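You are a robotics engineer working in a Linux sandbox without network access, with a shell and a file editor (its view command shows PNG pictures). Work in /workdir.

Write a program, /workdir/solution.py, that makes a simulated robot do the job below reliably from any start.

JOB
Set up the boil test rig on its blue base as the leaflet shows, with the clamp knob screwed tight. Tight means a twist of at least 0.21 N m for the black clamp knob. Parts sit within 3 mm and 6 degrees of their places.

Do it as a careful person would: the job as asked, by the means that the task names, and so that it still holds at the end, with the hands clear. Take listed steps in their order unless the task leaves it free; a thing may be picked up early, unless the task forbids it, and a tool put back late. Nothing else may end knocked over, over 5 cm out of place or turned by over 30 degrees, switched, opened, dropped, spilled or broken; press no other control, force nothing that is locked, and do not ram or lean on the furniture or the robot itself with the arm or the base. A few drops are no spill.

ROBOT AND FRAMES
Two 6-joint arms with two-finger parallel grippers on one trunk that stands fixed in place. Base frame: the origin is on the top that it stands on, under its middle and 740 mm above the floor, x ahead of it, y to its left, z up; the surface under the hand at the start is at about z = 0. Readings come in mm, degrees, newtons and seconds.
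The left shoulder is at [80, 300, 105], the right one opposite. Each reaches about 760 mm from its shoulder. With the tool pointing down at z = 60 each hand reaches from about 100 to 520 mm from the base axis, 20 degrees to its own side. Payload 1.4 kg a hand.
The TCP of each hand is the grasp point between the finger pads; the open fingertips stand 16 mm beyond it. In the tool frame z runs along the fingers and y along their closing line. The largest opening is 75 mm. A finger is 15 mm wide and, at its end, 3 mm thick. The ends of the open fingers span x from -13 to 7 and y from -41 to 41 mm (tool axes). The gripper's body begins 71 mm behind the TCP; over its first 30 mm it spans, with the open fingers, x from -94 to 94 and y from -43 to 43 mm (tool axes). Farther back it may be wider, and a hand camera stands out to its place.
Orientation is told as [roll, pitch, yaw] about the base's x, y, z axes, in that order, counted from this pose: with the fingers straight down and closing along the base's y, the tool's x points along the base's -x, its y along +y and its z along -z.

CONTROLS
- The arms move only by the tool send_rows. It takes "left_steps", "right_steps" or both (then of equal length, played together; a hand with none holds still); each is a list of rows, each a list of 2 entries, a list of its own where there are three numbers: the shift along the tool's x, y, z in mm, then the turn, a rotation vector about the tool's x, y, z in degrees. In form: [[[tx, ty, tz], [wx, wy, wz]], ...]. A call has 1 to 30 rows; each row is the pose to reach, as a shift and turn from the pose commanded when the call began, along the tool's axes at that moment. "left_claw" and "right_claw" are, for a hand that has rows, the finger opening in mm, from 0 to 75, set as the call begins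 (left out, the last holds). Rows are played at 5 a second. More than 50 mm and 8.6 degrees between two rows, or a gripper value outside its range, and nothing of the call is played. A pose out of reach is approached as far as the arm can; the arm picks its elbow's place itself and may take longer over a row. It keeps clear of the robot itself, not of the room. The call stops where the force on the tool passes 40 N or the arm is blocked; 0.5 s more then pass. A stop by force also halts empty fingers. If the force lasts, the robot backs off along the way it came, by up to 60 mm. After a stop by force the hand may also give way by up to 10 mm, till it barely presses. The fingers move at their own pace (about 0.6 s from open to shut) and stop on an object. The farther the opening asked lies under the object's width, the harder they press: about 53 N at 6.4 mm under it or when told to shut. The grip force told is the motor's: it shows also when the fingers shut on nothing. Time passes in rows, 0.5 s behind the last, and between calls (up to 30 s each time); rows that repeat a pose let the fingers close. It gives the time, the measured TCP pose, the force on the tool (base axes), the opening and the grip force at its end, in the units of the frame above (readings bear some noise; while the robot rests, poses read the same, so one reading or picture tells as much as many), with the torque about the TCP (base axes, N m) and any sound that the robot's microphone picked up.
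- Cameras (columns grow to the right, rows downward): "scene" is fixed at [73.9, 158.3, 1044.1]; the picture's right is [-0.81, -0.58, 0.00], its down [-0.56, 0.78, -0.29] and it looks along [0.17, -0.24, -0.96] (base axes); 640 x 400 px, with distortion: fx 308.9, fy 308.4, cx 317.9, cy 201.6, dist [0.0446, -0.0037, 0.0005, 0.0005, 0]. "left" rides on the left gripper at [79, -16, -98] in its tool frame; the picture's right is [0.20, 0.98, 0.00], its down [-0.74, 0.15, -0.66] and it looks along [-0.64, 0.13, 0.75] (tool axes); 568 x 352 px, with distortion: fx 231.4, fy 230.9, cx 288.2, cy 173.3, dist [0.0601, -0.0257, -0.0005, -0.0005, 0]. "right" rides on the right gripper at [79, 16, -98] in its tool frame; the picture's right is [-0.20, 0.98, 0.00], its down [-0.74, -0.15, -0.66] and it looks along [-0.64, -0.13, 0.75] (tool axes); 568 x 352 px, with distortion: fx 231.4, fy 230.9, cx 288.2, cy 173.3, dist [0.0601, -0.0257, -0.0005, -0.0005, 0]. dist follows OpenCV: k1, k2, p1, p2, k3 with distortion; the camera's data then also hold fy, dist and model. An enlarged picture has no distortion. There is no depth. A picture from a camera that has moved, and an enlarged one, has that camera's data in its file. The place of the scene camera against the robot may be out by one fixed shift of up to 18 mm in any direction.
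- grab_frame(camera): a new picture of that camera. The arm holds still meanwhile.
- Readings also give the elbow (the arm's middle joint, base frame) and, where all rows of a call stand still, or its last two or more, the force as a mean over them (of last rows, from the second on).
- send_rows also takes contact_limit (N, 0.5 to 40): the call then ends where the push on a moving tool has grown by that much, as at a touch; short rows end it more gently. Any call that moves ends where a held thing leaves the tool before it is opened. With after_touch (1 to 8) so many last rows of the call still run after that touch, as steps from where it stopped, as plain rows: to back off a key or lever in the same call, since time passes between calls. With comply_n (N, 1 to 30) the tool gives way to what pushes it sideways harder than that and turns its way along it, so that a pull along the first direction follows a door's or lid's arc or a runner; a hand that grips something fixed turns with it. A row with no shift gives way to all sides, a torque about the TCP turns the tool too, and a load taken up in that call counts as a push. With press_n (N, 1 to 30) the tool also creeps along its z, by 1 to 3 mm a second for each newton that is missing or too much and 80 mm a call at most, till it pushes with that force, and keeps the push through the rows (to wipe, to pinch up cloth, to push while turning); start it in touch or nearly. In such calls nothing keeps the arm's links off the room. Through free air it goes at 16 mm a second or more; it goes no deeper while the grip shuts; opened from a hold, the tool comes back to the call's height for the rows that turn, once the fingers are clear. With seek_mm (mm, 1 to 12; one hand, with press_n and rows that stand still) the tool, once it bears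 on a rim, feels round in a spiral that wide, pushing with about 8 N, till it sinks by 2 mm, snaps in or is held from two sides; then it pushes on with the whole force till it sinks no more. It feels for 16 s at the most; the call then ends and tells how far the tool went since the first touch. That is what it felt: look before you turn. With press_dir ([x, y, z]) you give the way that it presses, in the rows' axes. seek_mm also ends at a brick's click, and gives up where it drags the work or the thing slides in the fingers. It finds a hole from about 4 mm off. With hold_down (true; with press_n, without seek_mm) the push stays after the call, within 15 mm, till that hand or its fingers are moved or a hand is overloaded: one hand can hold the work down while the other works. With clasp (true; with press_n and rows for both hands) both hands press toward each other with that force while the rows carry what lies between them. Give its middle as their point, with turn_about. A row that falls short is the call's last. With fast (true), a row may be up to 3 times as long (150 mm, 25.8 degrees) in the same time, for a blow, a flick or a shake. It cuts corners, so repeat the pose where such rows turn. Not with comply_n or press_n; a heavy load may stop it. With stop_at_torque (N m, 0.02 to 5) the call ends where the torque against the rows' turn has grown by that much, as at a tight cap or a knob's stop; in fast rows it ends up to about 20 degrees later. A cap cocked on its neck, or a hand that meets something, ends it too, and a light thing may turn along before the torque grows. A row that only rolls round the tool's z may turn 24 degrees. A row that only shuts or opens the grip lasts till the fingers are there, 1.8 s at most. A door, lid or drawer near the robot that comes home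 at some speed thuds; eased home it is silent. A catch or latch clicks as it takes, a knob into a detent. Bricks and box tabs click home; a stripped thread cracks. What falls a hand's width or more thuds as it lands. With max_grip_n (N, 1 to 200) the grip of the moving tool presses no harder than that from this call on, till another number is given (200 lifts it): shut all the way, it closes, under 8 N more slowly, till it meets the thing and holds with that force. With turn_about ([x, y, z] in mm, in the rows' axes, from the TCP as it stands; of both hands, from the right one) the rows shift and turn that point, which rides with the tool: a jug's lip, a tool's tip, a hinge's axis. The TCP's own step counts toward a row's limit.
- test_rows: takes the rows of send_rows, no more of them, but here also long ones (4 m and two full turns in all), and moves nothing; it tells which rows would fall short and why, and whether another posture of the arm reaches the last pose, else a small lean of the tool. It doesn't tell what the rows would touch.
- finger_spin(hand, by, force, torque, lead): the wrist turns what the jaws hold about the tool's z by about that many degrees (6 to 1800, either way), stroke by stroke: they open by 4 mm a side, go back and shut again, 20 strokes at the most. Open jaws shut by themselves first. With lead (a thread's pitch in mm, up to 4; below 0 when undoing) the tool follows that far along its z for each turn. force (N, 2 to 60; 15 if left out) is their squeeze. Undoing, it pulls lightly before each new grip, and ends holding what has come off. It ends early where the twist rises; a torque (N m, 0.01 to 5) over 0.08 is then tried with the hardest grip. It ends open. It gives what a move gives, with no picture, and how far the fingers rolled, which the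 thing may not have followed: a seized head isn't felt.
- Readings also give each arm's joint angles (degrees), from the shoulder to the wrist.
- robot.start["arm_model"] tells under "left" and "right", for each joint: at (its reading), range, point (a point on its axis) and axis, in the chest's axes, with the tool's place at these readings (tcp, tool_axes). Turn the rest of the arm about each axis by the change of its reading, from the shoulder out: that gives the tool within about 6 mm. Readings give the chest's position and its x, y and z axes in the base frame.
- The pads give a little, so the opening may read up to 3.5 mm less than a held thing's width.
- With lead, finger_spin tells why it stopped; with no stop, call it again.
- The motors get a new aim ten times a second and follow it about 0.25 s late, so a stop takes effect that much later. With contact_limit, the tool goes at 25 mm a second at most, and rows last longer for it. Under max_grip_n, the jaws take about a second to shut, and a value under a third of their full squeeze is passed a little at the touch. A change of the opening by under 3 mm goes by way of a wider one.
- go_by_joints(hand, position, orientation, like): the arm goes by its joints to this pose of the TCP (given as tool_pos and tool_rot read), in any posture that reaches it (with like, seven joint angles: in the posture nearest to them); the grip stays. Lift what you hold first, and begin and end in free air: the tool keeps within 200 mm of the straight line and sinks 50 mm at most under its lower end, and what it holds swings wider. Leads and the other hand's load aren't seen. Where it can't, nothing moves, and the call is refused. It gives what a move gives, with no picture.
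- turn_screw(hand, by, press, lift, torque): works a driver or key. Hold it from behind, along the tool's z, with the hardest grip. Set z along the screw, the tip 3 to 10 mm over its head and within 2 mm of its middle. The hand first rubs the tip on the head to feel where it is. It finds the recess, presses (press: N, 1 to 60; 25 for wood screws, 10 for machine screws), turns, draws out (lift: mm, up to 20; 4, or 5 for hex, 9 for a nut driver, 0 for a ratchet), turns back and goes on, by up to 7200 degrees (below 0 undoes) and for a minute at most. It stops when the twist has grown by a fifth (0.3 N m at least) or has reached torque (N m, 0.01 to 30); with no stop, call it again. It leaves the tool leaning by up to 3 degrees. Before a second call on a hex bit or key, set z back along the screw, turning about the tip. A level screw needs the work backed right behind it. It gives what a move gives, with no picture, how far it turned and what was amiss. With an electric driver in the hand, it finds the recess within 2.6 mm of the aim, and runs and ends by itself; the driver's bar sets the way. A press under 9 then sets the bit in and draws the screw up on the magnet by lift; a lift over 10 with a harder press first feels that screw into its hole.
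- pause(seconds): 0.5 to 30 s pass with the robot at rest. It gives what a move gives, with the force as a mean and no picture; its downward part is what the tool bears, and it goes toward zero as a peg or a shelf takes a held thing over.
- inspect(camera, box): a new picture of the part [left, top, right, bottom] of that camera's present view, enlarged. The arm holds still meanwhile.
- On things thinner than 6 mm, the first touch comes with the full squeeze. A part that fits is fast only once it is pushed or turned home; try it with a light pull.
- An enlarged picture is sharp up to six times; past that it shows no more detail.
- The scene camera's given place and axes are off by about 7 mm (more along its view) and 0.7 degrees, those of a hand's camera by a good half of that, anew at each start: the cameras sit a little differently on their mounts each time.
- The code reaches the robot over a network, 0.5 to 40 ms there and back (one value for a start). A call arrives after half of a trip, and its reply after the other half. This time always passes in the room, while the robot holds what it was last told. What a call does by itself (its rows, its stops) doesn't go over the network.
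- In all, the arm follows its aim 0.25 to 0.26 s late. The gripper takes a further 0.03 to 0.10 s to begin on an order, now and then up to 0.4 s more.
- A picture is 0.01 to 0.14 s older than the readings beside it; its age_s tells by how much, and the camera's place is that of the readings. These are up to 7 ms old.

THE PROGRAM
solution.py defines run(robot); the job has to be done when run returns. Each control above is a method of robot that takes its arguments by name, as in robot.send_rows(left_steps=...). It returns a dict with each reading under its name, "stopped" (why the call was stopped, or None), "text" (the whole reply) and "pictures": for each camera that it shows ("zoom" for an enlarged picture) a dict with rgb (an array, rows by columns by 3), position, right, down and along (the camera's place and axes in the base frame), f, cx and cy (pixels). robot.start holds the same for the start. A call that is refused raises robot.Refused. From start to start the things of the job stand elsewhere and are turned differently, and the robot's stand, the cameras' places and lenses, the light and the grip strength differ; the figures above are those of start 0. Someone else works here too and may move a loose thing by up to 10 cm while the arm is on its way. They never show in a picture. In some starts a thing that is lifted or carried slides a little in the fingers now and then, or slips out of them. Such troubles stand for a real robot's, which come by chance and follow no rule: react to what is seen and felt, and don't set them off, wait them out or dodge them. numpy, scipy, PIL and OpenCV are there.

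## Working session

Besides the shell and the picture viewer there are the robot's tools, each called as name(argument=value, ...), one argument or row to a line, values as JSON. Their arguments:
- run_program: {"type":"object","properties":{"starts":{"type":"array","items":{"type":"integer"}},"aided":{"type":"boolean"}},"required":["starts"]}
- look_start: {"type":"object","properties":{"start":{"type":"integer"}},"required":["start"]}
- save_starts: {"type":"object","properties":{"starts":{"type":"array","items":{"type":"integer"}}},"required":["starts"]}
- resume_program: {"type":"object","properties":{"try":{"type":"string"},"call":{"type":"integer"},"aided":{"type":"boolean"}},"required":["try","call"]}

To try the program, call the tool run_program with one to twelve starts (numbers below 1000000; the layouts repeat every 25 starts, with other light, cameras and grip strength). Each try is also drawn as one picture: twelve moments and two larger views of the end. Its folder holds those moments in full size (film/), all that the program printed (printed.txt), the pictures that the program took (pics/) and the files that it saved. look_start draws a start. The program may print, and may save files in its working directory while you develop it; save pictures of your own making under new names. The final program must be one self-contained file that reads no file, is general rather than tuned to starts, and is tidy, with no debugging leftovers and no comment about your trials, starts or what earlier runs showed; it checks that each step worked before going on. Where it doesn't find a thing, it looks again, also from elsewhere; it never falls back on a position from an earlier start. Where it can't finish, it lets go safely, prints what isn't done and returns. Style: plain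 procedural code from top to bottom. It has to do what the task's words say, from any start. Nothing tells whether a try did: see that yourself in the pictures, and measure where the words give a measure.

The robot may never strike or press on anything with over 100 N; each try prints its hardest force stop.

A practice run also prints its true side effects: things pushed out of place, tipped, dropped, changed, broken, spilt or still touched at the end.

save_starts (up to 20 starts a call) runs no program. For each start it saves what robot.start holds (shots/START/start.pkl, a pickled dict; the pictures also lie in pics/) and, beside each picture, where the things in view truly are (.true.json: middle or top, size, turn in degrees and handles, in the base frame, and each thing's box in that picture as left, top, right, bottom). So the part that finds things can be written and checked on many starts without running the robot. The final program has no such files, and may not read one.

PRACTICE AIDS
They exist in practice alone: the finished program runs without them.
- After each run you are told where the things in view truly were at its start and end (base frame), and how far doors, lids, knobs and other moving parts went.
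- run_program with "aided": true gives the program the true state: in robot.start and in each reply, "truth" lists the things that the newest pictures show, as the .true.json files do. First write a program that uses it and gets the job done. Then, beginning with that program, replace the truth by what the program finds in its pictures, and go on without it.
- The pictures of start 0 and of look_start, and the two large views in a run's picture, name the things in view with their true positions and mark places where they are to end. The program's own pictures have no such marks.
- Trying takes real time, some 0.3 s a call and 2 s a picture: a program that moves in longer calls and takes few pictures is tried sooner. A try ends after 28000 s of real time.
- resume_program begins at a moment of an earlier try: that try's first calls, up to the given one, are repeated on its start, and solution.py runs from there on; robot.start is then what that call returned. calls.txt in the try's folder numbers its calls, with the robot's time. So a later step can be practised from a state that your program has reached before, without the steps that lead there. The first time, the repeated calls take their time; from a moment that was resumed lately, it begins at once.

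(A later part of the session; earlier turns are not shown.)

```bash
cd /workdir && cat src/f_motion.py src/g_view.py
```

```text
# ---------------------------------------------------------------- moving the arms
# The readings are off by what calibration finds: the joints' offsets and their sag, a shift and tilt of the whole
# arm, and the camera's seat. Plans are made in true postures and turned into read ones to be played.

OFFSETS, SAG, FOOT_SEAT, CAMERA_SEAT = slice(0, 6), slice(6, 12), slice(12, 18), slice(18, 24)
USUAL_ERROR = np.array([0.0] * 6 + [0, 0.04, 0.12, 0.3, 0.65, 0] + [0.0] * 12)
ERROR_SPREAD = np.array([0.4, 0.6, 0.8, 3.5, 2, 3] + [0.001, 0.03, 0.05, 0.2, 0.3, 0.001]
                        + [20, 12, 8, 1, 1.5, 1] + [4.0] * 3 + [0.4] * 3)
JOINT_PLAY = np.array([0, 0.16, 0, 0, 0.12, 0])
STICTION = np.array([0.05, 0.12, 0.14, 0.65, 0.5, 0.5])
NARROW = 10.0


def joint_errors(error, q):
    frames = chain(np.eye(4), q)
    screws = joint_screws(frames)
    load = weight_torques(frames, screws)
    return error[OFFSETS] + error[SAG] * load + JOINT_PLAY * np.tanh(load / 0.05) + np.linalg.inv(screws) @ error[FOOT_SEAT]


def true_tool(arm, error, q):
    return chain(arm.foot, q + joint_errors(error, q))[-1]


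def read_joints(job, arm):
    return joint_reading(arm.hand, job.reading)


def tool_pose(job, arm):
    return true_tool(arm, arm.error, read_joints(job, arm))


def posture(job, arm):
    q = read_joints(job, arm)
    return q + joint_errors(arm.error, q)


def as_read(arm, q):
    """The readings at which the arm truly has these postures."""
    goal = chain(arm.foot, q)[-1]
    read = solve_joints(arm.foot @ nudge(arm.error[FOOT_SEAT], np.zeros(3)), goal) - arm.error[OFFSETS]
    for _ in range(3):
        read = np.clip(read, LOWEST - 4, HIGHEST + 4)
        read = solve_joints(arm.foot, goal @ inverse(true_tool(arm, arm.error, read)) @ chain(arm.foot, read)[-1])
    return np.clip(read, LOWEST - 4, HIGHEST + 4)


def room_of(arm, q):
    """The joint room of postures, in truth and as the robot reads them."""
    read = as_read(arm, q)
    return np.where(sweep(read + joint_errors(arm.error, read), q) < 2, np.minimum(joint_room(q), joint_room(read)), -9)


def opening_of(job, arm):
    return job.reading[arm.hand + "_grip_width"]


def play(job, arm, aims, claw=None, **options):
    """Send the joints through the aims; tells whether they got through without a stop."""
    if claw is not None:
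        options[arm.hand + "_claw"] = float(np.clip(claw, 0, WIDEST))
    aims = np.clip(aims, LOWEST - 1.5, HIGHEST + 1.5)
    aims = np.vstack([np.linspace(arm.aim, aims[0], 2 + int(sweep(arm.aim, aims[0]) / 25))[1:-1], aims])
    for first in range(0, len(aims), 30):
        part = aims[first:first + 30]
        poses = chain(FOOT[arm.hand], np.vstack([arm.aim, part]))[-1]
        rows = [[step[:3, 3].tolist(), rotvec_of(step[:3, :3]).tolist()] for step in inverse(poses[0]) @ poses[1:]]
        job.reading = job.robot.send_rows(**{arm.hand + "_steps": rows}, **options)
        if job.reading["stopped"]:
            arm.aim, arm.way = read_joints(job, arm), np.zeros(6)
            return False
        arm.aim = part[-1]
    return True


def paced(arm, postures, mm, degrees):
    """Pick aims from a fine run of postures, starting and ending gently, and slowly where the readings' error changes fast."""
    q = as_read(arm, postures)
    poses = chain(np.eye(4), q)[-1]
    turns = np.linalg.norm(rotvec_of(poses[1:, :3, :3] @ np.swapaxes(poses[:-1, :3, :3], 1, 2)), axis=1)
    shifts = np.linalg.norm(np.diff(poses[:, :3, 3], axis=0), axis=1)
    joints, errors = (np.abs(np.diff(values, axis=0)).max(1) for values in (q, postures - q))
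    cost = np.cumsum(np.max([shifts / mm, turns / degrees, joints / 9, np.minimum(errors, 1) / 0.6], 0))
    shares = np.cumsum([0.45] + [1.0] * math.ceil(cost[-1] - 0.8) + [0.35])
    return q[[*np.minimum(np.searchsorted(cost, shares / shares[-1] * cost[-1]) + 1, len(q) - 1)[:-1], -1]]


def tool_groups(arm, opening):
    """The balls that ride on the tool, with those of what it holds."""
    load = [np.column_stack([apply(arm.hold, arm.load.kind.skin), np.full(len(arm.load.kind.skin), 3.0)])] if arm.load else []
    return hand_balls(arm, opening) + load


def transit_stack(job, arm):
    other = other_arm(job, arm)
    return stacked(supports(job) + obstacles(job) + arm_blocks(other, posture(job, other), opening_of(job, other)))


def travel(job, arm, goal, claw=None):
    """Go to a posture through free air, above all that may lie loose."""
    groups = tool_groups(arm, max(opening_of(job, arm), claw or 0))
    route = find_path(job, arm, posture(job, arm), goal, groups, transit_stack(job, arm))
    fine = np.vstack([np.linspace(a, b, 3 + int(sweep(a, b) / 2)) for a, b in zip(route, route[1:])])
    aims = paced(arm, fine, *((30, 6) if arm.load else (40, 7.2)))
    done = play(job, arm, np.vstack([aims, aims[-1]]), claw)
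    arm.way = np.clip((route[-1] - route[-2]) / (2 * STICTION), -1, 1)
    if not done or sweep(read_joints(job, arm), aims[-1]) > 30:
        raise Trouble(f"the {arm.hand} arm was stopped on its way: {job.reading['stopped']}")


def go_home(job, arm):
    if sweep(posture(job, arm), arm.home) > 40:
        travel(job, arm, arm.home)


def glide(job, arm, T, step=20.0, point=PINCH, rest=0, **options):
    """Move the tool straight to a true pose.

    The aim keeps its lead and leaps the stiction of a joint that turns back. A wrist joint that would turn back
    by only a little stays put, and the three big joints bring the point to its place instead.
    """
    now = tool_pose(job, arm)
    count = max(1, math.ceil(max(np.divide(gap(now, T), (step, min(step / 2.5, 5))))))
    path = solve_joints(arm.foot, np.array([between(now, T, k / count) for k in range(count + 1)]))
    move = path[-1] - path[0]
    spared = np.where((move * arm.way <= 0) & (np.abs(move) < 1.1 * STICTION) & (np.arange(6) > 2), -move, 0)
    slopes = (apply(chain(arm.foot, path[-1] + 0.01 * np.eye(6))[-1], point) - apply(T, point)).T / 0.01
    spared[:3] = -np.linalg.solve(slopes[:, :3], slopes @ spared)
    aims, aim = [], arm.aim
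    for change in np.diff(as_read(arm, path), axis=0) + spared / count:
        way = np.clip(arm.way + change / (0.5 * STICTION), -1, 1)
        aim, arm.way = aim + change + STICTION * (way - arm.way), way
        aims.append(aim)
    return play(job, arm, np.array(aims + aims[-1:] * rest), **options)


# ---------------------------------------------------------------- taking pictures

def camera_pose(arm, error, q):
    return true_tool(arm, error, q) @ arm.given_mount @ nudge(error[CAMERA_SEAT], np.zeros(3))


def look(job, arm, points=None):
    """A picture from this hand's camera, enlarged to the points if any are given."""
    q, size = read_joints(job, arm), arm.lens["size"]
    C = camera_pose(arm, arm.error, q)
    middle, half = size / 2, size / 2
    if points is not None:
        flat = (project(arm.lens, apply(inverse(C), points)) - arm.lens["centre"]).clip(-size, size) / arm.lens["f"]
        uv = flat * (1 + arm.bulge * (flat ** 2).sum(1, keepdims=True).clip(0, 0.6)) * arm.lens["f"] + arm.lens["centre"]
        half = np.clip((np.ptp(uv, axis=0) / size).max(), 1 / 5.5, 1) * size / 2
        middle = np.clip((uv.min(0) + uv.max(0)) / 2, half, size - half)
    frame = [int(round(v)) for v in (*(middle - half), *(middle + half))]
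    pic = picture_of(job.robot.inspect(camera=arm.hand, box=frame)["pictures"]["zoom"])
    grippers = [(gripper_mesh(opening_of(job, a)), tool_pose(job, a)) for a in job.arms.values()]
    return {**pic, "pose": C, "joints": q, "arm": arm, "grippers": grippers}


def corners_around(centre, half):
    return np.array(centre) + np.array(half) * [(x, y, z) for x in (-1, 1) for y in (-1, 1) for z in (-1, 1)]


def outlooks(arm, dice):
    """A stock of postures that hold the camera over the bench, with the camera's pose in each."""
    q = dice.uniform((-115, -60, -42, -10, -62, -105), (115, 75, 75, 80, 62, 105), (60000, 6))
    T = np.vstack([chain(arm.foot, part)[-1] for part in np.split(q, 6)])
    C = T @ arm.given_mount
    keep = (T[:, 2, 3] > 95) & (C[:, 2, 3] > 110) & (C[:, 2, 3] < 530) & (C[:, 2, 2] < 0.15) & (C[:, 0, 3] > 20) & (T[:, 0, 3] < 640)
    keep &= wrist_reach(q) > LEAST_WRIST_REACH + 45
    return q[keep], C[keep].astype(np.float32)


def in_the_open(lens, points):
    """Which points lie in the picture and clear of the nearly shut fingers?"""
    u, v = np.moveaxis(project(lens, points) - lens["centre"], -1, 0) / lens["f"]
    return in_frame(lens, points, 14) & ((v < -0.2) | (np.abs(u) > 0.3 + 0.75 * v))


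def blocked(eye, points, blocks):
    """Which lines of sight from the eye to the points pass through a block, or close by it?"""
    hit, rays = np.zeros(len(points), bool), (points - eye).astype(np.float32).T
    for P, half, _ in blocks:
        start, ways = (eye - P[:3, 3]) @ P[:3, :3], P[:3, :3].T.astype(np.float32) @ rays + 1e-6
        a, b = ((side * (half + 2) - start).astype(np.float32)[:, None] / ways for side in (-1, 1))
        hit |= np.maximum(np.minimum(a, b).max(0), 0) < np.minimum(np.maximum(a, b).min(0), 1)
    return hit


def best_views(job, arms, points, liking, without=None, keep_off=(), margin=MARGIN, checks=40):
    """Free postures that show the points, as (arm, posture), best first; liking rates postures and eyes."""
    rated = []
    for arm in arms:
        q, C = arm.outlooks
        shown = in_the_open(arm.lens, (points - C[:, None, :3, 3]) @ C[:, :3, :3]).mean(1)
        score = 6 * shown + liking(arm, q, C[:, :3, 3]) - sweep(q, posture(job, arm)) / 1500
        best = np.argsort(-score)[:600]
        other = other_arm(job, arm)
        rest = arm_blocks(other, other.home if len(arms) > 1 else posture(job, other), opening_of(job, other)) + list(keep_off)
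        room = arm_clearance(arm, q[best], hand_balls(arm, NARROW), stacked([OVER_LOOSE_PARTS] + obstacles(job) + rest), margin)
        for k in best[(room >= margin) & (room_of(arm, q[best]) > 3)][:checks]:
            hiding = obstacles(job, without) + rest + arm_blocks(arm, q[k])[4:]
            rated.append((score[k] - 6 * blocked(C[k, :3, 3], points, hiding).mean(), arm, q[k]))
    return [(arm, q) for _, arm, q in sorted(rated, key=lambda entry: -entry[0])]


def take_view(job, views, clear_other=True):
    """Go to the first of the views that there is a way to; gives the arm."""
    for arm, q in views[:4]:
        try:
            if clear_other:
                go_home(job, other_arm(job, arm))
            if sweep(q, posture(job, arm)) > 20:
                travel(job, arm, q, NARROW)
            return arm
        except Trouble:
            continue
    raise Trouble("no place to look from")


def elevation(ways):
    return np.degrees(np.arcsin(unit(ways)[..., 2]))


def from_above(pic, middle, half, scale):
    """The level square around middle as the camera would see it looking straight down, at scale mm a pixel."""
    eye, steps = pic["pose"][:3, 3], np.arange(-int(half / scale), int(half / scale) + 1) * scale
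    spots = middle + np.stack(np.meshgrid(steps, -steps, [0]), -1)[:, :, 0]
    seen = apply(inverse(pic["pose"]), spots)
    return {"tone": sample(pic["tone"], project(pic, seen)), "shown": in_frame(pic, seen, 1), "spots": spots, "scale": scale,
            "pose": pose(eye, np.diag([1.0, -1, -1])), "f": (eye - middle)[2] / scale, "centre": (eye - spots[0, 0])[:2] * [1, -1] / scale}


def sight_of(job, pic, *without):
    """What fit_pose needs of a picture: also the things that may stand in the way."""
    blockers = [(t.kind.shape, t.pose) for t in job.things if t not in without]
    return pic, pic["pose"], blockers + pic["grippers"]


def slid(pic, T, middle, pixels):
    """The pose swung about the camera so that its middle moves by these pixels."""
    seen = apply(inverse(pic["pose"]) @ T, middle)
    swing = np.degrees(np.cross(unit(seen), unit(seen + np.append(pixels, 0) * seen[2] / pic["f"])))
    return turned(T, pic["pose"][:3, :3] @ swing, pic["pose"][:3, 3])


# ---------------------------------------------------------------- the blue base and calibration

BOARD_TOP = 9.0
# Straight ahead of the shoulder, pointing down, the fingertips lie within millimetres of their reading.
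WORK_POSTURES = np.array([(0, 25, -16, 81, 0, 0), (0, -2, 30, 62, 0, 0)], float)


def fit_base(pics, T, pixels):
    """The base's pose near T as these pictures from one place show it."""
    sights = [(pic, pic["pose"], pic["grippers"]) for pic in pics]
    shifts = [best_shifts(pics[0], BASE, [inverse(pics[0]["pose"]) @ T], pixels, shrink)[0][1] for shrink in (2, 4)]
    fits = [fit_pose(BASE.shape, slid(pics[0], T, BASE.middle, shift), sights[:1], held_by(15, 4), (14, 8, 4, 2.5), 500) for shift in shifts]
    best = max(fits, key=lambda fit: fit.share)
    fine = fit_pose(BENCH, best.pose, sights, held_by(15, 4), (6, 3.5, 2), 1200)
    return Record(pose=fine.pose, share=best.share, told=fine.told)


def spot_base(pic):
    """Look for a blue plate of the right size on a ground of another colour; gives its pose or None."""
    top = from_above(pic, np.array([370, 0, BOARD_TOP + 14]), 620, 6.0)
    blue, shown = top["tone"][..., 2] - top["tone"][..., 0], top["shown"] & (np.abs(top["spots"][..., 0] - 370) < 330)
    blue[~shown] = np.median(blue[shown])
    u, v = np.meshgrid(np.arange(-150, 151, 6), np.arange(150, -151, -6))
    guesses = []
    for yaw in range(0, 180, 12):
        c, s = heading(yaw)[:2]
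        out = np.maximum(np.abs(c * u + s * v) - 67, np.abs(c * v - s * u) - 100)
        inside, around = out < 0, (out > 0) & (out < 28)
        score = cv2.filter2D(blue, -1, (inside / inside.sum() - around / around.sum()).astype(np.float32))
        guesses.append((score.max(), *top["spots"].reshape(-1, 3)[score.argmax(), :2], yaw))
    fits = [fit_base([pic], pose((x, y, BOARD_TOP), turn(Z * (yaw + flip))), 14)
            for _, x, y, yaw in sorted(guesses)[-3:] for flip in (0, 90, 180, 270)]
    best = max(fits, key=lambda fit: fit.share)
    return best.pose if best.share > 0.56 else None


def add_sighting(job, pic, T, told):
    """Keep where a picture showed the base, and work out anew the arms' errors and the base's place."""
    doubt = np.linalg.inv(told + held_by(20, 5)) + np.diag([0.5] * 3 + [0.12] * 3) ** 2
    pic["arm"].sightings.append((pic["joints"], inverse(pic["pose"]) @ T, np.linalg.cholesky(np.linalg.inv(doubt)).T))
    arms = [arm for arm in job.arms.values() if arm.sightings]
    data = [[np.array(column) for column in zip(*arm.sightings)] for arm in arms]
    middle = BENCH["middle"]

    def misses(x):
        base, seen_off, usual_off = pose((*x[:2], BOARD_TOP), turn(Z * x[2])), [], []
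        for arm, error, (q, seen, weight) in zip(arms, x[3:].reshape(len(arms), -1), data):
            off = inverse(camera_pose(arm, error, q) @ seen) @ base
            seen_off.append((weight @ np.hstack([apply(off, middle) - middle, rotvec_of(off[:, :3, :3])])[..., None])[..., 0])
            tips_off = true_tool(arm, error, WORK_POSTURES) - chain(FOOT[arm.hand], WORK_POSTURES)[-1]
            usual_off += [(error - USUAL_ERROR) / ERROR_SPREAD, tips_off[:, :3, 3].ravel() / 4]
        return np.concatenate([np.vstack(seen_off).ravel()] + usual_off)

    x = np.concatenate([job.base.pose[:2, 3], [bearing(job.base.pose[:3, 0])], *(arm.error for arm in arms)])
    count = sum(len(arm.sightings) for arm in arms)
    for round_number in range(5):
        miss = misses(x)
        slopes = np.column_stack([misses(x + 0.01 * step) - miss for step in np.eye(len(x))]) / 0.01
        weight = np.ones(len(miss))
        if round_number > 1:
            weight[:6 * count] = np.repeat(1 / np.sqrt(1 + (miss[:6 * count].reshape(-1, 6) ** 2).mean(1) / 2), 6)
        x -= np.linalg.lstsq(slopes * weight[:, None], miss * weight, rcond=None)[0]
    job.base.pose = pose((*x[:2], BOARD_TOP), turn(Z * x[2]))
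    for arm, error in zip(arms, x[3:].reshape(len(arms), -1)):
        arm.error = error


def find_base(job):
    """Look over the bench from high up, from one place after another, till the blue base shows."""
    for x, y in ((320, 0), (320, 250), (320, -250), (200, 0), (450, 0)):
        middle = np.array([x, y, 0.0])

        def liking(arm, q, eyes):
            lowest = np.minimum(eyes[:, 2], chain(arm.foot, q)[-1][:, 2, 3])
            return elevation(eyes - middle) / 30 - (lowest < 320) * 9 - (eyes[:, 0] > 330) * 9

        arm = take_view(job, best_views(job, list(job.arms.values()), corners_around(middle, (130, 280, 0)), liking, margin=40))
        T = spot_base(look(job, arm))
        if T is not None:
            job.base = new_thing(job, BASE, pose((*T[:2, 3], BOARD_TOP), turn(Z * bearing(T[:3, 0]))))
            return arm
    raise Trouble("the blue base was not found")


def calibrate(job, arm, wanted=7):
    """See the base from postures as unlike as can be, first from safely high up."""
    for _ in range(2 * wanted):
        known = len(arm.sightings)
        if known >= wanted:
            return
        points = apply(job.base.pose, [(x, y, 5) for x in (-75, 75) for y in (-108, 108)] + [(*POST, 100), (*POST, 180)])

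        def liking(_, q, eyes):
            ways, tips = eyes - points[:4].mean(0), chain(arm.foot, q)[-1][:, :3, 3]
            fresh = np.min([np.linalg.norm((q - seen) / (25, 25, 25, 25, 35, 70), axis=1) for seen in arm.visited] or [0], 0)
            risky = (tips[:, 2] < (300 if known < 2 else 170)) | (tips[:, 0] > job.base.pose[0, 3] + 110) | (wrist_reach(q) < 160)
            return np.minimum(fresh, 3) * 0.6 - np.abs(np.linalg.norm(ways, axis=1) - 330) / 250 - (elevation(ways) < 32) * 3 - risky * 9

        take_view(job, best_views(job, [arm], points, liking, job.base, margin=40 if known < 2 else 22, checks=6))
        arm.visited.append(posture(job, arm))
        job.reading = job.robot.pause(seconds=2.0 if known < 3 else 0.5)
        pics = [look(job, arm, points.mean(0) + (1.6 if known < 2 else 1.15) * (points - points.mean(0))), look(job, arm)]
        fit = fit_base(pics, job.base.pose, pics[0]["f"] * (0.22 if known < 2 else 0.05))
        if fit.share > 0.56:
            add_sighting(job, pics[0], fit.pose, fit.told)
            job.wide_views += pics[1:] if known >= 2 else []
    if len(arm.sightings) < 4:
        raise Trouble(f"the {arm.hand} camera could not be calibrated")


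def find_leaflet(job):
    """Try the sheet's outline all along the back of the board; unless it is found, all that strip is avoided."""
    sights, level = [sight_of(job, pic) for pic in job.wide_views], held_by((15, 15, 1), (0.3, 0.3, 2))
    starts = [job.base.pose @ pose((200, y, -BOARD_TOP)) for y in range(-300, 301, 30)]
    best = max((fit_pose(LEAFLET.shape, T, sights, level, (16, 8, 3), 120) for T in starts), key=lambda fit: fit.evidence)
    if best.share > 0.48:
        job.leaflet = new_thing(job, LEAFLET, best.pose)


def new_thing(job, kind, T):
    job.things.append(Record(kind=kind, pose=T, held=False, seated=kind in (BASE, LEAFLET)))
    return job.things[-1]


def new_job(robot):
    dice = np.random.default_rng(0)
    arms = {}
    for hand, side in zip(HANDS, (1, -1)):
        shot, aim = robot.start["pictures"][hand], joint_reading(hand, robot.start)
        C = pose(shot["position"], Rotation.from_matrix(np.column_stack([shot["right"], shot["down"], shot["along"]])).as_matrix())
        arms[hand] = Record(hand=hand, aim=aim, way=np.zeros(6), foot=FOOT[hand], error=USUAL_ERROR.copy(), sightings=[], visited=[],
                            given_mount=inverse(chain(FOOT[hand], aim)[-1]) @ C,
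                            lens={key: picture_of(shot)[key] for key in ("f", "centre", "size")}, bulge=shot["dist"][0],
                            home=np.array([side * 5.0, -36, 12, 66, 0, 0]), load=None, hold=None)
        arms[hand].outlooks = outlooks(arms[hand], dice)
    return Record(robot=robot, reading=robot.start, arms=arms, dice=dice, things=[], base=None, leaflet=None, wide_views=[],
                  last_place=None, stops=[], direct=True)


def park_arms(job):
    """Turn the arms' homes away from the rig."""
    for arm in job.arms.values():
        side = np.sign(arm.foot[1, 3])
        arm.home[0] = side * np.interp(side * job.base.pose[1, 3], (-60, 180), (0, 50))


def raise_hands(job):
    """Lean each arm back from where it stands, which lifts its hand, and then fold it."""
    for arm in job.arms.values():
        q = posture(job, arm)
        play(job, arm, paced(arm, np.linspace(q, q - [0, 22, 0, 0, 0, 0], 80), 40, 7))
        go_home(job, arm)
```

```bash
cd /workdir && cat src/h_survey.py src/i_plan.py
```

```text
# ---------------------------------------------------------------- finding the loose parts

PLATE = box((-67, -100, 0), (67, 100, 14))
BOARD_RIM = [box((x - 2, -382, -9), (x + 2, 382, -2)) for x in (-121, 181)] + [box((-122, y - 2, -9), (182, y + 2, -2)) for y in (-381, 381)]


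def beyond(job, points, flat):
    """How far the points lie outside a block of the bench, along its x and y."""
    return np.abs(apply(inverse(job.base.pose @ flat[0]), points)[..., :2]) - flat[1][:2]


def ground_height(job, points):
    return sum(2 * flat[1][2] * np.clip(-0.3 - beyond(job, points, flat).max(-1) / 3, 0, 1) for flat in (BOARD, PLATE))


def settled(job, kind, T, eye):
    """The poses moved along the line of sight till the part touches what is under it."""
    for _ in range(2):
        skin, way = apply(T, kind.skin), eye - apply(T, kind.middle)
        T = shifted(T, way / way[..., 2:] * (ground_height(job, skin) - skin[..., 2]).max(-1, keepdims=True))
    return T


def leanings(job, spot, radius):
    """The turns by which a part at this spot may lean off the board's edge."""
    out, turns = beyond(job, spot, BOARD), [np.eye(3)]
    for k in np.flatnonzero((np.abs(out) < radius) & (out.max() < radius)):
        outward = job.base.pose[:3, k] * np.sign(apply(inverse(job.base.pose @ BOARD[0]), spot)[k])
        turns += [turn(np.cross(Z, outward) * angle) for angle in (8, 16, 25)]
    return np.array(turns)


def colours_around(job, pic, middle):
    """Lines of sight on a grid around the point, and the colours that they meet, freed of the light's cast."""
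    eye, steps = pic["pose"][:3, 3], np.linspace(-65, 65, 40)
    rays = middle - eye + np.stack(np.meshgrid(steps, steps), -1).reshape(-1, 2) @ pic["pose"][:3, :2].T
    rays = np.vstack([middle - eye, rays[in_frame(pic, rays @ pic["pose"][:3, :3])]])
    tones = sample(pic["tone"], project(pic, rays @ pic["pose"][:3, :3])[None])[0]
    colours = tones @ np.array([[1 / 3, 1, 0], [1 / 3, -1, 1], [1 / 3, 0, -1]])
    under = GROUND_COLOURS[np.round(ground_height(job, on_ground(eye, rays)) / 11).astype(int)]
    return Record(eye=eye, rays=rays, colours=colours - np.median(colours - under, 0))


def on_ground(eye, rays):
    return eye - unit(rays) * (eye[2] - 3) / np.minimum(unit(rays)[..., 2:], -0.1)


def colour_miss(kind, colours):
    return np.linalg.norm((colours - COLOURS[kind]) / ((0.4, 0.07, 0.11) + 0.14 * np.abs(COLOURS[kind])), axis=-1)


def colour_under(kind, T, grid):
    on = hidden(kind.shape, apply(inverse(T), grid.eye), apply(inverse(T), grid.eye + 2 * grid.rays))
    return np.median(grid.colours[on], 0) if on.any() else np.full(3, 9.0)


def fit_lying(job, pic, kind, T):
    """Fit a part that lies on the bench."""
    C = pic["pose"]
    per_mm = pic["f"] / norm(apply(T, kind.middle) - C[:3, 3])
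    pixels = per_mm * max(4, kind.radius / 7)
    for reach in ((pixels, pixels / 2), (pixels / 3, max(2.0, 0.7 * per_mm))):
        T = settled(job, kind, T, C[:3, 3])
        tilt = 8 if len(leanings(job, apply(T, kind.middle), kind.radius)) > 1 else 2
        back = np.kron(np.eye(2), T[:3, :3])
        fit = fit_pose(kind.shape, T, [(pic, C, [])], back.T @ held_by((6, 6, 1.5), (tilt, tilt, 8)) @ back, reach, 260)
        T = fit.pose
    return fit


def guesses_at(job, pic, kind, seed):
    """A few unlike poses near the seed at which the kind's edges match best."""
    eye, span = pic["pose"][:3, 3], kind.radius + 8
    turns = (leanings(job, seed, 1.6 * kind.radius)[:, None] @ kind.lies).reshape(-1, 3, 3)
    poses = settled(job, kind, pose(seed - turns @ kind.middle, turns), eye)
    top = from_above(pic, seed, 2.3 * span, max(kind.radius / 50, 0.5))
    scores, shifts = (np.array(column) for column in zip(*best_shifts(top, kind, inverse(top["pose"]) @ poses, span / top["scale"], 2)))
    poses = shifted(poses, shifts @ top["pose"][:3, :2].T * (eye - apply(poses, kind.middle))[:, 2:] / top["f"])
    skins, guesses = apply(poses, kind.skin[::5]), []
    while len(guesses) < 6 and scores.max() > 0:
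        guesses.append(poses[scores.argmax()])
        scores[np.linalg.norm(skins - skins[scores.argmax()], axis=2).mean(1) < 0.2 * kind.radius] = 0
    return guesses


def identify(job, pic, seed, kinds, guesses=()):
    """The fit, with its kind, that best accounts for the edges and colours at the seed; None if none does."""
    pic = with_clear_cells(job, pic)
    grid, fits = colours_around(job, pic, seed), []
    near = np.linalg.norm(grid.rays - grid.rays[0], axis=1) < 26
    for kind in kinds:
        if guesses or (colour_miss(kind, grid.colours[near]) < 2).sum() > 3:
            for T in [*guesses, *guesses_at(job, pic, kind, seed)]:
                if colour_miss(kind, colour_under(kind, T, grid)) < 4:
                    fit = fit_lying(job, pic, kind, T)
                    fit.kind, fit.miss = kind, colour_miss(kind, colour_under(kind, fit.pose, grid))
                    usual = abs(angle_between(fit.pose[:3, 2], Z) - angle_between(kind.lies[0][:, 2], Z)) < 40
                    fit.trust = (1 if usual else 0.8) / (1 + fit.miss ** 2 / 5)
                    fits.append(fit)
    job.fits = fits
    fits = [fit for fit in fits if fit.in_view > 0.4 and fit.trust * (fit.share - CHANCE) * fit.in_view ** 0.5 > 0.11]
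    return max(fits, key=lambda fit: fit.trust * fit.evidence, default=None)


def on_show(job, pic, points, blocks):
    """Which points does the picture show, with neither the arms nor these blocks in the way?"""
    eye, arm, other = pic["pose"][:3, 3], pic["arm"], other_arm(job, pic["arm"])
    seen = in_frame(pic, apply(inverse(pic["pose"]), points), 0)
    shape, tool = pic["grippers"][HANDS.index(arm.hand)]
    seen[seen] = ~hidden(shape, apply(inverse(tool), eye), apply(inverse(tool), points[seen]))
    arms = arm_blocks(other, posture(job, other), opening_of(job, other)) + arm_blocks(arm, posture(job, arm))[4:]
    seen[seen] = ~blocked(eye, points[seen], blocks + arms)
    return seen


def with_clear_cells(job, pic):
    uv = np.stack(np.meshgrid(*(np.arange(0, size, CELL) for size in pic["size"]), indexing="ij"), -1) + (CELL - 1) / 2
    rays = np.concatenate([uv - pic["centre"], np.full(uv.shape[:2] + (1,), pic["f"])], -1) @ pic["pose"][:3, :3].T
    points = on_ground(pic["pose"][:3, 3], rays)
    clear = on_bench(job, points)
    clear[clear] = on_show(job, pic, points[clear], obstacles(job) + moved(job.base.pose, BOARD_RIM))
    return {**pic, "clear": cv2.erode(clear.astype(np.uint8), np.ones((2, 2))) > 0}


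def on_bench(job, points):
    x, y, _ = np.moveaxis(points - job.base.pose[1, 3] * Y, -1, 0)
    return (x > -45) & (x < job.base.pose[0, 3] + 400) & (y > -575) & (y < 600)


def seeds_in(job, pic):
    """Places on the bench where sharp edges run several ways and nothing known accounts for them, strongest first."""
    eye = pic["pose"][:3, 3]
    top = from_above(with_clear_cells(job, pic), np.append(eye[:2], 14), min(1.6 * eye[2], 480), 1.5)
    shown = cv2.erode((top["shown"] & (elevation(eye - top["spots"]) > 32)).astype(np.uint8), np.ones((3, 3)))
    sharp = top["tone"] - cv2.GaussianBlur(top["tone"], (0, 0), 2.0)
    gx, gy = (cv2.Sobel(sharp, cv2.CV_32F, dx, 1 - dx, scale=0.25) for dx in (1, 0))
    xx, xy, yy = (gx * gx).sum(2), (gx * gy).sum(2), (gy * gy).sum(2)
    xx, xy, yy = [cv2.GaussianBlur(part * shown / (xx + yy + 0.07 ** 2), (0, 0), 8) for part in (xx, xy, yy)]
    crossing = (xx + yy - np.hypot(xx - yy, 2 * xy)) / 2
    peaks = (crossing == cv2.dilate(crossing, np.ones((21, 21)))) & (crossing > 0.055)
    return top["spots"][peaks][np.argsort(-crossing[peaks])]


def loose(job, kind=None):
    return [thing for thing in job.things if not thing.seated and not thing.held and kind in (None, thing.kind)]


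def scan(job, arm):
    """Take in anew all loose parts that this hand's camera shows; gives its picture."""
    wide = look(job, arm)
    eye = wide["pose"][:3, 3]
    stale = [thing for thing in loose(job) if thing.kind in COLOURS and elevation(eye - thing.pose[:3, 3]) > 40
             and on_show(job, wide, apply(thing.pose, 1.15 * thing.kind.skin), obstacles(job, thing)).all()]
    job.things = [thing for thing in job.things if thing not in stale]
    known, unnamed = len(job.things), []
    for seed in seeds_in(job, wide):
        if not blocked(eye, np.array([2 * seed - eye]), [b for t in job.things[known:] for b in moved(t.pose, t.kind.blocks)])[0]:
            fit = identify(job, look(job, arm, corners_around(seed, (100, 100, 0))), seed, COLOURS)
            if fit:
                new_thing(job, fit.kind, fit.pose).fit = fit
            else:
                unnamed.append(2 * seed - eye)
    for thing in stale if unnamed else []:
        alone = all(norm(thing.pose[:3, 3] - other.pose[:3, 3]) > 20 for other in job.things[known:])
        if alone and blocked(eye, np.array(unnamed), moved(thing.pose, thing.kind.blocks)).any():
            job.things.append(thing)
    return wide


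def bench_spots(job):
    """A grid over the part of the table where loose things can lie within reach."""
    spots = np.array([(x, y, 15.0) for x in range(-10, 640, 25) for y in range(-525, 576, 25)]) + job.base.pose[1, 3] * Y
    near = np.min([np.linalg.norm(spots - foot[:3, 3], axis=1) for foot in FOOT.values()], 0) < 600
    return spots[near & (clearance(spots[:, None], [0.0], stacked(obstacles(job, *loose(job))), 20) > 12)]


def survey(job, spots, done, side=0 * X):
    """Look over the spots, view by view, till done() holds; side tilts the choice of views to one side."""
    while len(spots) and not done():
        apart = np.linalg.norm(spots[:, None] - spots, axis=2)
        middle = spots[((apart < 150).sum(1) - np.linalg.norm(spots - job.base.pose[:3, 3], axis=1) / 12).argmax()]
        away = np.linalg.norm(spots - middle, axis=1)

        def liking(arm, q, eyes):
            ways = eyes - middle
            return np.minimum(elevation(ways), 72) / 12 - np.abs(np.linalg.norm(ways, axis=1) - 400) / 100 + 4 * unit(ways) @ side

        try:
            arm = take_view(job, best_views(job, list(job.arms.values()), job.dice.permutation(spots[away < 190])[:24], liking, checks=10))
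            pic = scan(job, arm)
            seen = on_show(job, pic, spots, obstacles(job, *loose(job))) & (elevation(pic["pose"][:3, 3] - spots) > 40)
        except Trouble:
            seen = away < 80
        spots = spots[~seen & (away > 45)]


# ---------------------------------------------------------------- choosing holds
# A part is taken and set down along an upright line. Where no one hold serves both its place and its seat, it is
# set down on the bench another way round and taken again.

LEANS = np.arange(-180, 180, 7.5)
TAKE_GAP, RELEASE_GAP = 13.0, 6.0
BENCH_RISES = np.array([45.0, 25, 12, 0])
REGRIP_COST = 4.0


def holds_of(arm, kind):
    """All ways to hold a kind: the tool's pose in the part's frame, the width between the pads, and a cost."""
    if arm.hand not in kind.holds:
        found = []
        for point, way, width, merit in kind.grips:
            axes = np.array([tool_axes(way, lean) for lean in LEANS])
            tools = pose(point - axes @ PINCH, axes)
            fingers, palm = (clearance(apply(tools, balls[:, :3]), balls[:, 3], stacked(kind.blocks), 8) for balls in hand_balls(arm, width + 4))
            found += [(tool, width, -merit) for tool in tools[(fingers > 0.3) & (palm > 6)]]
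        kind.holds[arm.hand] = Record(**dict(zip(("tools", "widths", "costs"), map(np.array, zip(*found)))))
    return kind.holds[arm.hand]


def upward(tools):
    """The way that is nearest to straight up and lies along the pads."""
    closing = tools[..., :3, 1]
    return unit(Z - closing[..., 2:] * closing)


def strain(arm, q, opening, stacks):
    """How awkward and how tight these postures are: nothing at best, endless where they cannot be had."""
    fingers, palm = hand_balls(arm, opening)
    under, around = (arm_clearance(arm, q, [fingers, palm + [0, 0, 0, 2]], stack, enough) for stack, enough in zip(stacks, (3, 6)))
    room = room_of(arm, q)
    cost = (np.interp(room, (0.5, 4, 8, 16), (9, 3, 1, 0)) + np.interp(under, (-1, 1, 3), (6, 0.8, 0))
            + np.interp(around, (0, 2, 6), (6, 1.5, 0)) + np.interp(wrist_reach(q), (80, 170), (1.5, 0))
            + np.interp(np.abs(q[:, 4]), (45, 75), (0, 1.5)))
    return np.where((room > 0.5) & (under > -1) & (around > 0), cost, np.inf)


def ways_at(job, arm, thing, holds, T, rises=BENCH_RISES, spread=TAKE_GAP, drop=0, slant=0.5):
    """For each hold, the best way to have the thing at T or at a pose just like it: cost, tool pose, and the rise left over."""
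    other = other_arm(job, arm)
    around = obstacles(job, thing) + arm_blocks(other, other.home, NARROW) + (moved(T, thing.kind.blocks) if spread == TAKE_GAP else [])
    stacks = stacked(supports(job)), stacked(around)
    tools = T @ thing.kind.same[:, None] @ holds.tools
    costs, left = np.full(tools.shape[:2], np.inf), np.zeros(tools.shape[:2])
    upright = (np.abs(tools[..., 2, 1]) < slant) & (tools[..., 2, 2] < 0.1)
    for width in np.unique(holds.widths):
        i, k = np.nonzero(upright & (holds.widths == width))
        q = solve_joints(arm.foot, shifted(tools[i, k, None], rises[:, None] * upward(tools[i, k, None])))
        camera = apply(tools[i, k], arm.given_mount[:3, 3])[:, 2]
        near = (joint_room(q[:, rises >= drop]) > 0.5).all(1) & (camera + drop > 20)
        if near.any():
            i, k, q = i[near], k[near], q[near]
            along = strain(arm, q.reshape(-1, 6), min(width + spread, WIDEST), stacks).reshape(len(q), -1)
            worst = np.maximum.accumulate(along, 1) + np.where(rises <= drop, 0.08 * rises, np.inf)
            lean = np.degrees(np.arctan2(-tools[i, k, 2, 0], -tools[i, k, 2, 2]))
            costs[i, k] = worst.min(1) + np.abs(lean - 22) / 60 + 3 * np.abs(tools[i, k, 2, 1])
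            left[i, k] = rises[worst.argmin(1)]
    best = costs.argmin(0), np.arange(len(holds.widths))
    return Record(costs=costs[best], tools=tools[best], left=left[best])


def seat_of(job, step):
    """Where the step's part belongs, going by the thing that takes it."""
    return next(thing for thing in job.things if thing.seated and thing.kind is step.onto).pose @ step.seat


def ways_to_seat(job, arm, thing, holds, step):
    """As ways_at, along the whole way in; a hold far to the side of what goes in is of no use here."""
    rises = np.unique(np.r_[0:step.drop + 1:4, 8:step.entry + 10:16, step.entry + 26])[::-1].astype(float)
    ways = ways_at(job, arm, thing, holds, seat_of(job, step), rises, RELEASE_GAP, step.drop)
    ways.costs[np.linalg.norm(apply(holds.tools, PINCH)[:, :2], axis=1) > 60] = np.inf
    return ways


def resting_places(job, thing):
    """Poses in which the thing could lie level and free on the bench, at a few places that have room around them."""
    kind, stack, spots = thing.kind, stacked(obstacles(job, thing)), bench_spots(job)
    liking = clearance(spots[:, None], [0.0], stack, kind.radius + 45) - np.abs(spots[:, 0] - 270) / 5 - np.abs(spots[:, 1]) / 8
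    liking -= 100 * (np.abs(beyond(job, spots, BOARD).max(1)) < 25)
    turns, places = kind.lies[::4][kind.lies[::4, 2, 2] > -0.1], []
    for _ in range(8 * (kind is not SCREEN)):
        spot = spots[liking.argmax()]
        liking -= 1000 * (np.linalg.norm(spots - spot, axis=1) < 100)
        poses = settled(job, kind, pose(spot - turns @ kind.middle, turns), spot + 1e5 * Z)
        skins = apply(poses, kind.skin)
        places += list(poses[(np.ptp(ground_height(job, skins), axis=1) < 0.5) & (clearance(skins, [0.0], stack, 20) > 14)])
    return places


def rate_stops(job, thing, onward):
    """Poses at which to let the thing go on the bench, each with what it costs to go on from there, cheapest first.

    A part that can lie on its side may be let go a little tilted, to tip into its rest.
    """
    kind, stops = thing.kind, []
    for T in resting_places(job, thing):
        cost = min((ways_at(job, arm, thing, holds_of(arm, kind), T, slant=0.1).costs + holds_of(arm, kind).costs + costs).min()
                   for arm, costs in onward.items())
        cost = REGRIP_COST + min(cost, 25 + abs(T[1, 3]) / 100 + job.dice.uniform(0, 3))
        tilted = [T @ S @ pose(R=turn(X * 12)) for S in kind.same[:ROUND:2] if abs((T @ S)[2, 0]) < 0.1 and 90 in kind.rests]
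        stops += [(cost, T)] + [(cost + 1.5, settled(job, kind, leaning, T[:3, 3] + 1e5 * Z)) for leaning in tilted]
    return sorted(stops, key=lambda stop: stop[0])


def best_stop(job, arm, thing, holds, limit=np.inf):
    """The cheapest of the rated stops that one of the holds can reach, if under the limit: cost, hold and tool pose."""
    best = limit, None, None
    for cost, T in job.stops:
        if cost + holds.costs.min(initial=np.inf) < best[0]:
            ways = ways_at(job, arm, thing, holds, T, slant=0.1)
            totals = cost + holds.costs + ways.costs
            if totals.min() < best[0]:
                best = totals.min(), totals.argmin(), ways.tools[totals.argmin()]
    return best


def plan_take(job, thing, step):
    """The arm, the tool's pose and the width with which to take the thing, on to its seat or to a stop on the bench."""
    options, onward, best = [], {}, Record(cost=np.inf)
    for arm in job.arms.values():
        holds = holds_of(arm, thing.kind)
        taking = ways_at(job, arm, thing, holds, thing.pose)
        onward[arm], able = ways_to_seat(job, arm, thing, holds, step).costs, np.isfinite(taking.costs)
        options.append((arm, taking.tools[able], onward[arm][able],
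                        Record(tools=holds.tools[able], widths=holds.widths[able], costs=(holds.costs + taking.costs)[able])))
    for arm, tools, seating, holds in options:
        for tool, width, cost in zip(tools, holds.widths, holds.costs + seating):
            if cost < best.cost:
                best = Record(arm=arm, tool=tool, width=width, cost=cost, direct=True)
    job.stops = rate_stops(job, thing, onward) if best.cost > 2.5 * REGRIP_COST else []
    for arm, tools, _, holds in options:
        cost, k, _ = best_stop(job, arm, thing, holds, best.cost)
        if k is not None:
            best = Record(arm=arm, tool=tools[k], width=holds.widths[k], cost=cost, direct=False)
    if best.cost == np.inf:
        raise Trouble(f"there is no way to take the {thing.kind.name}")
    return best
```

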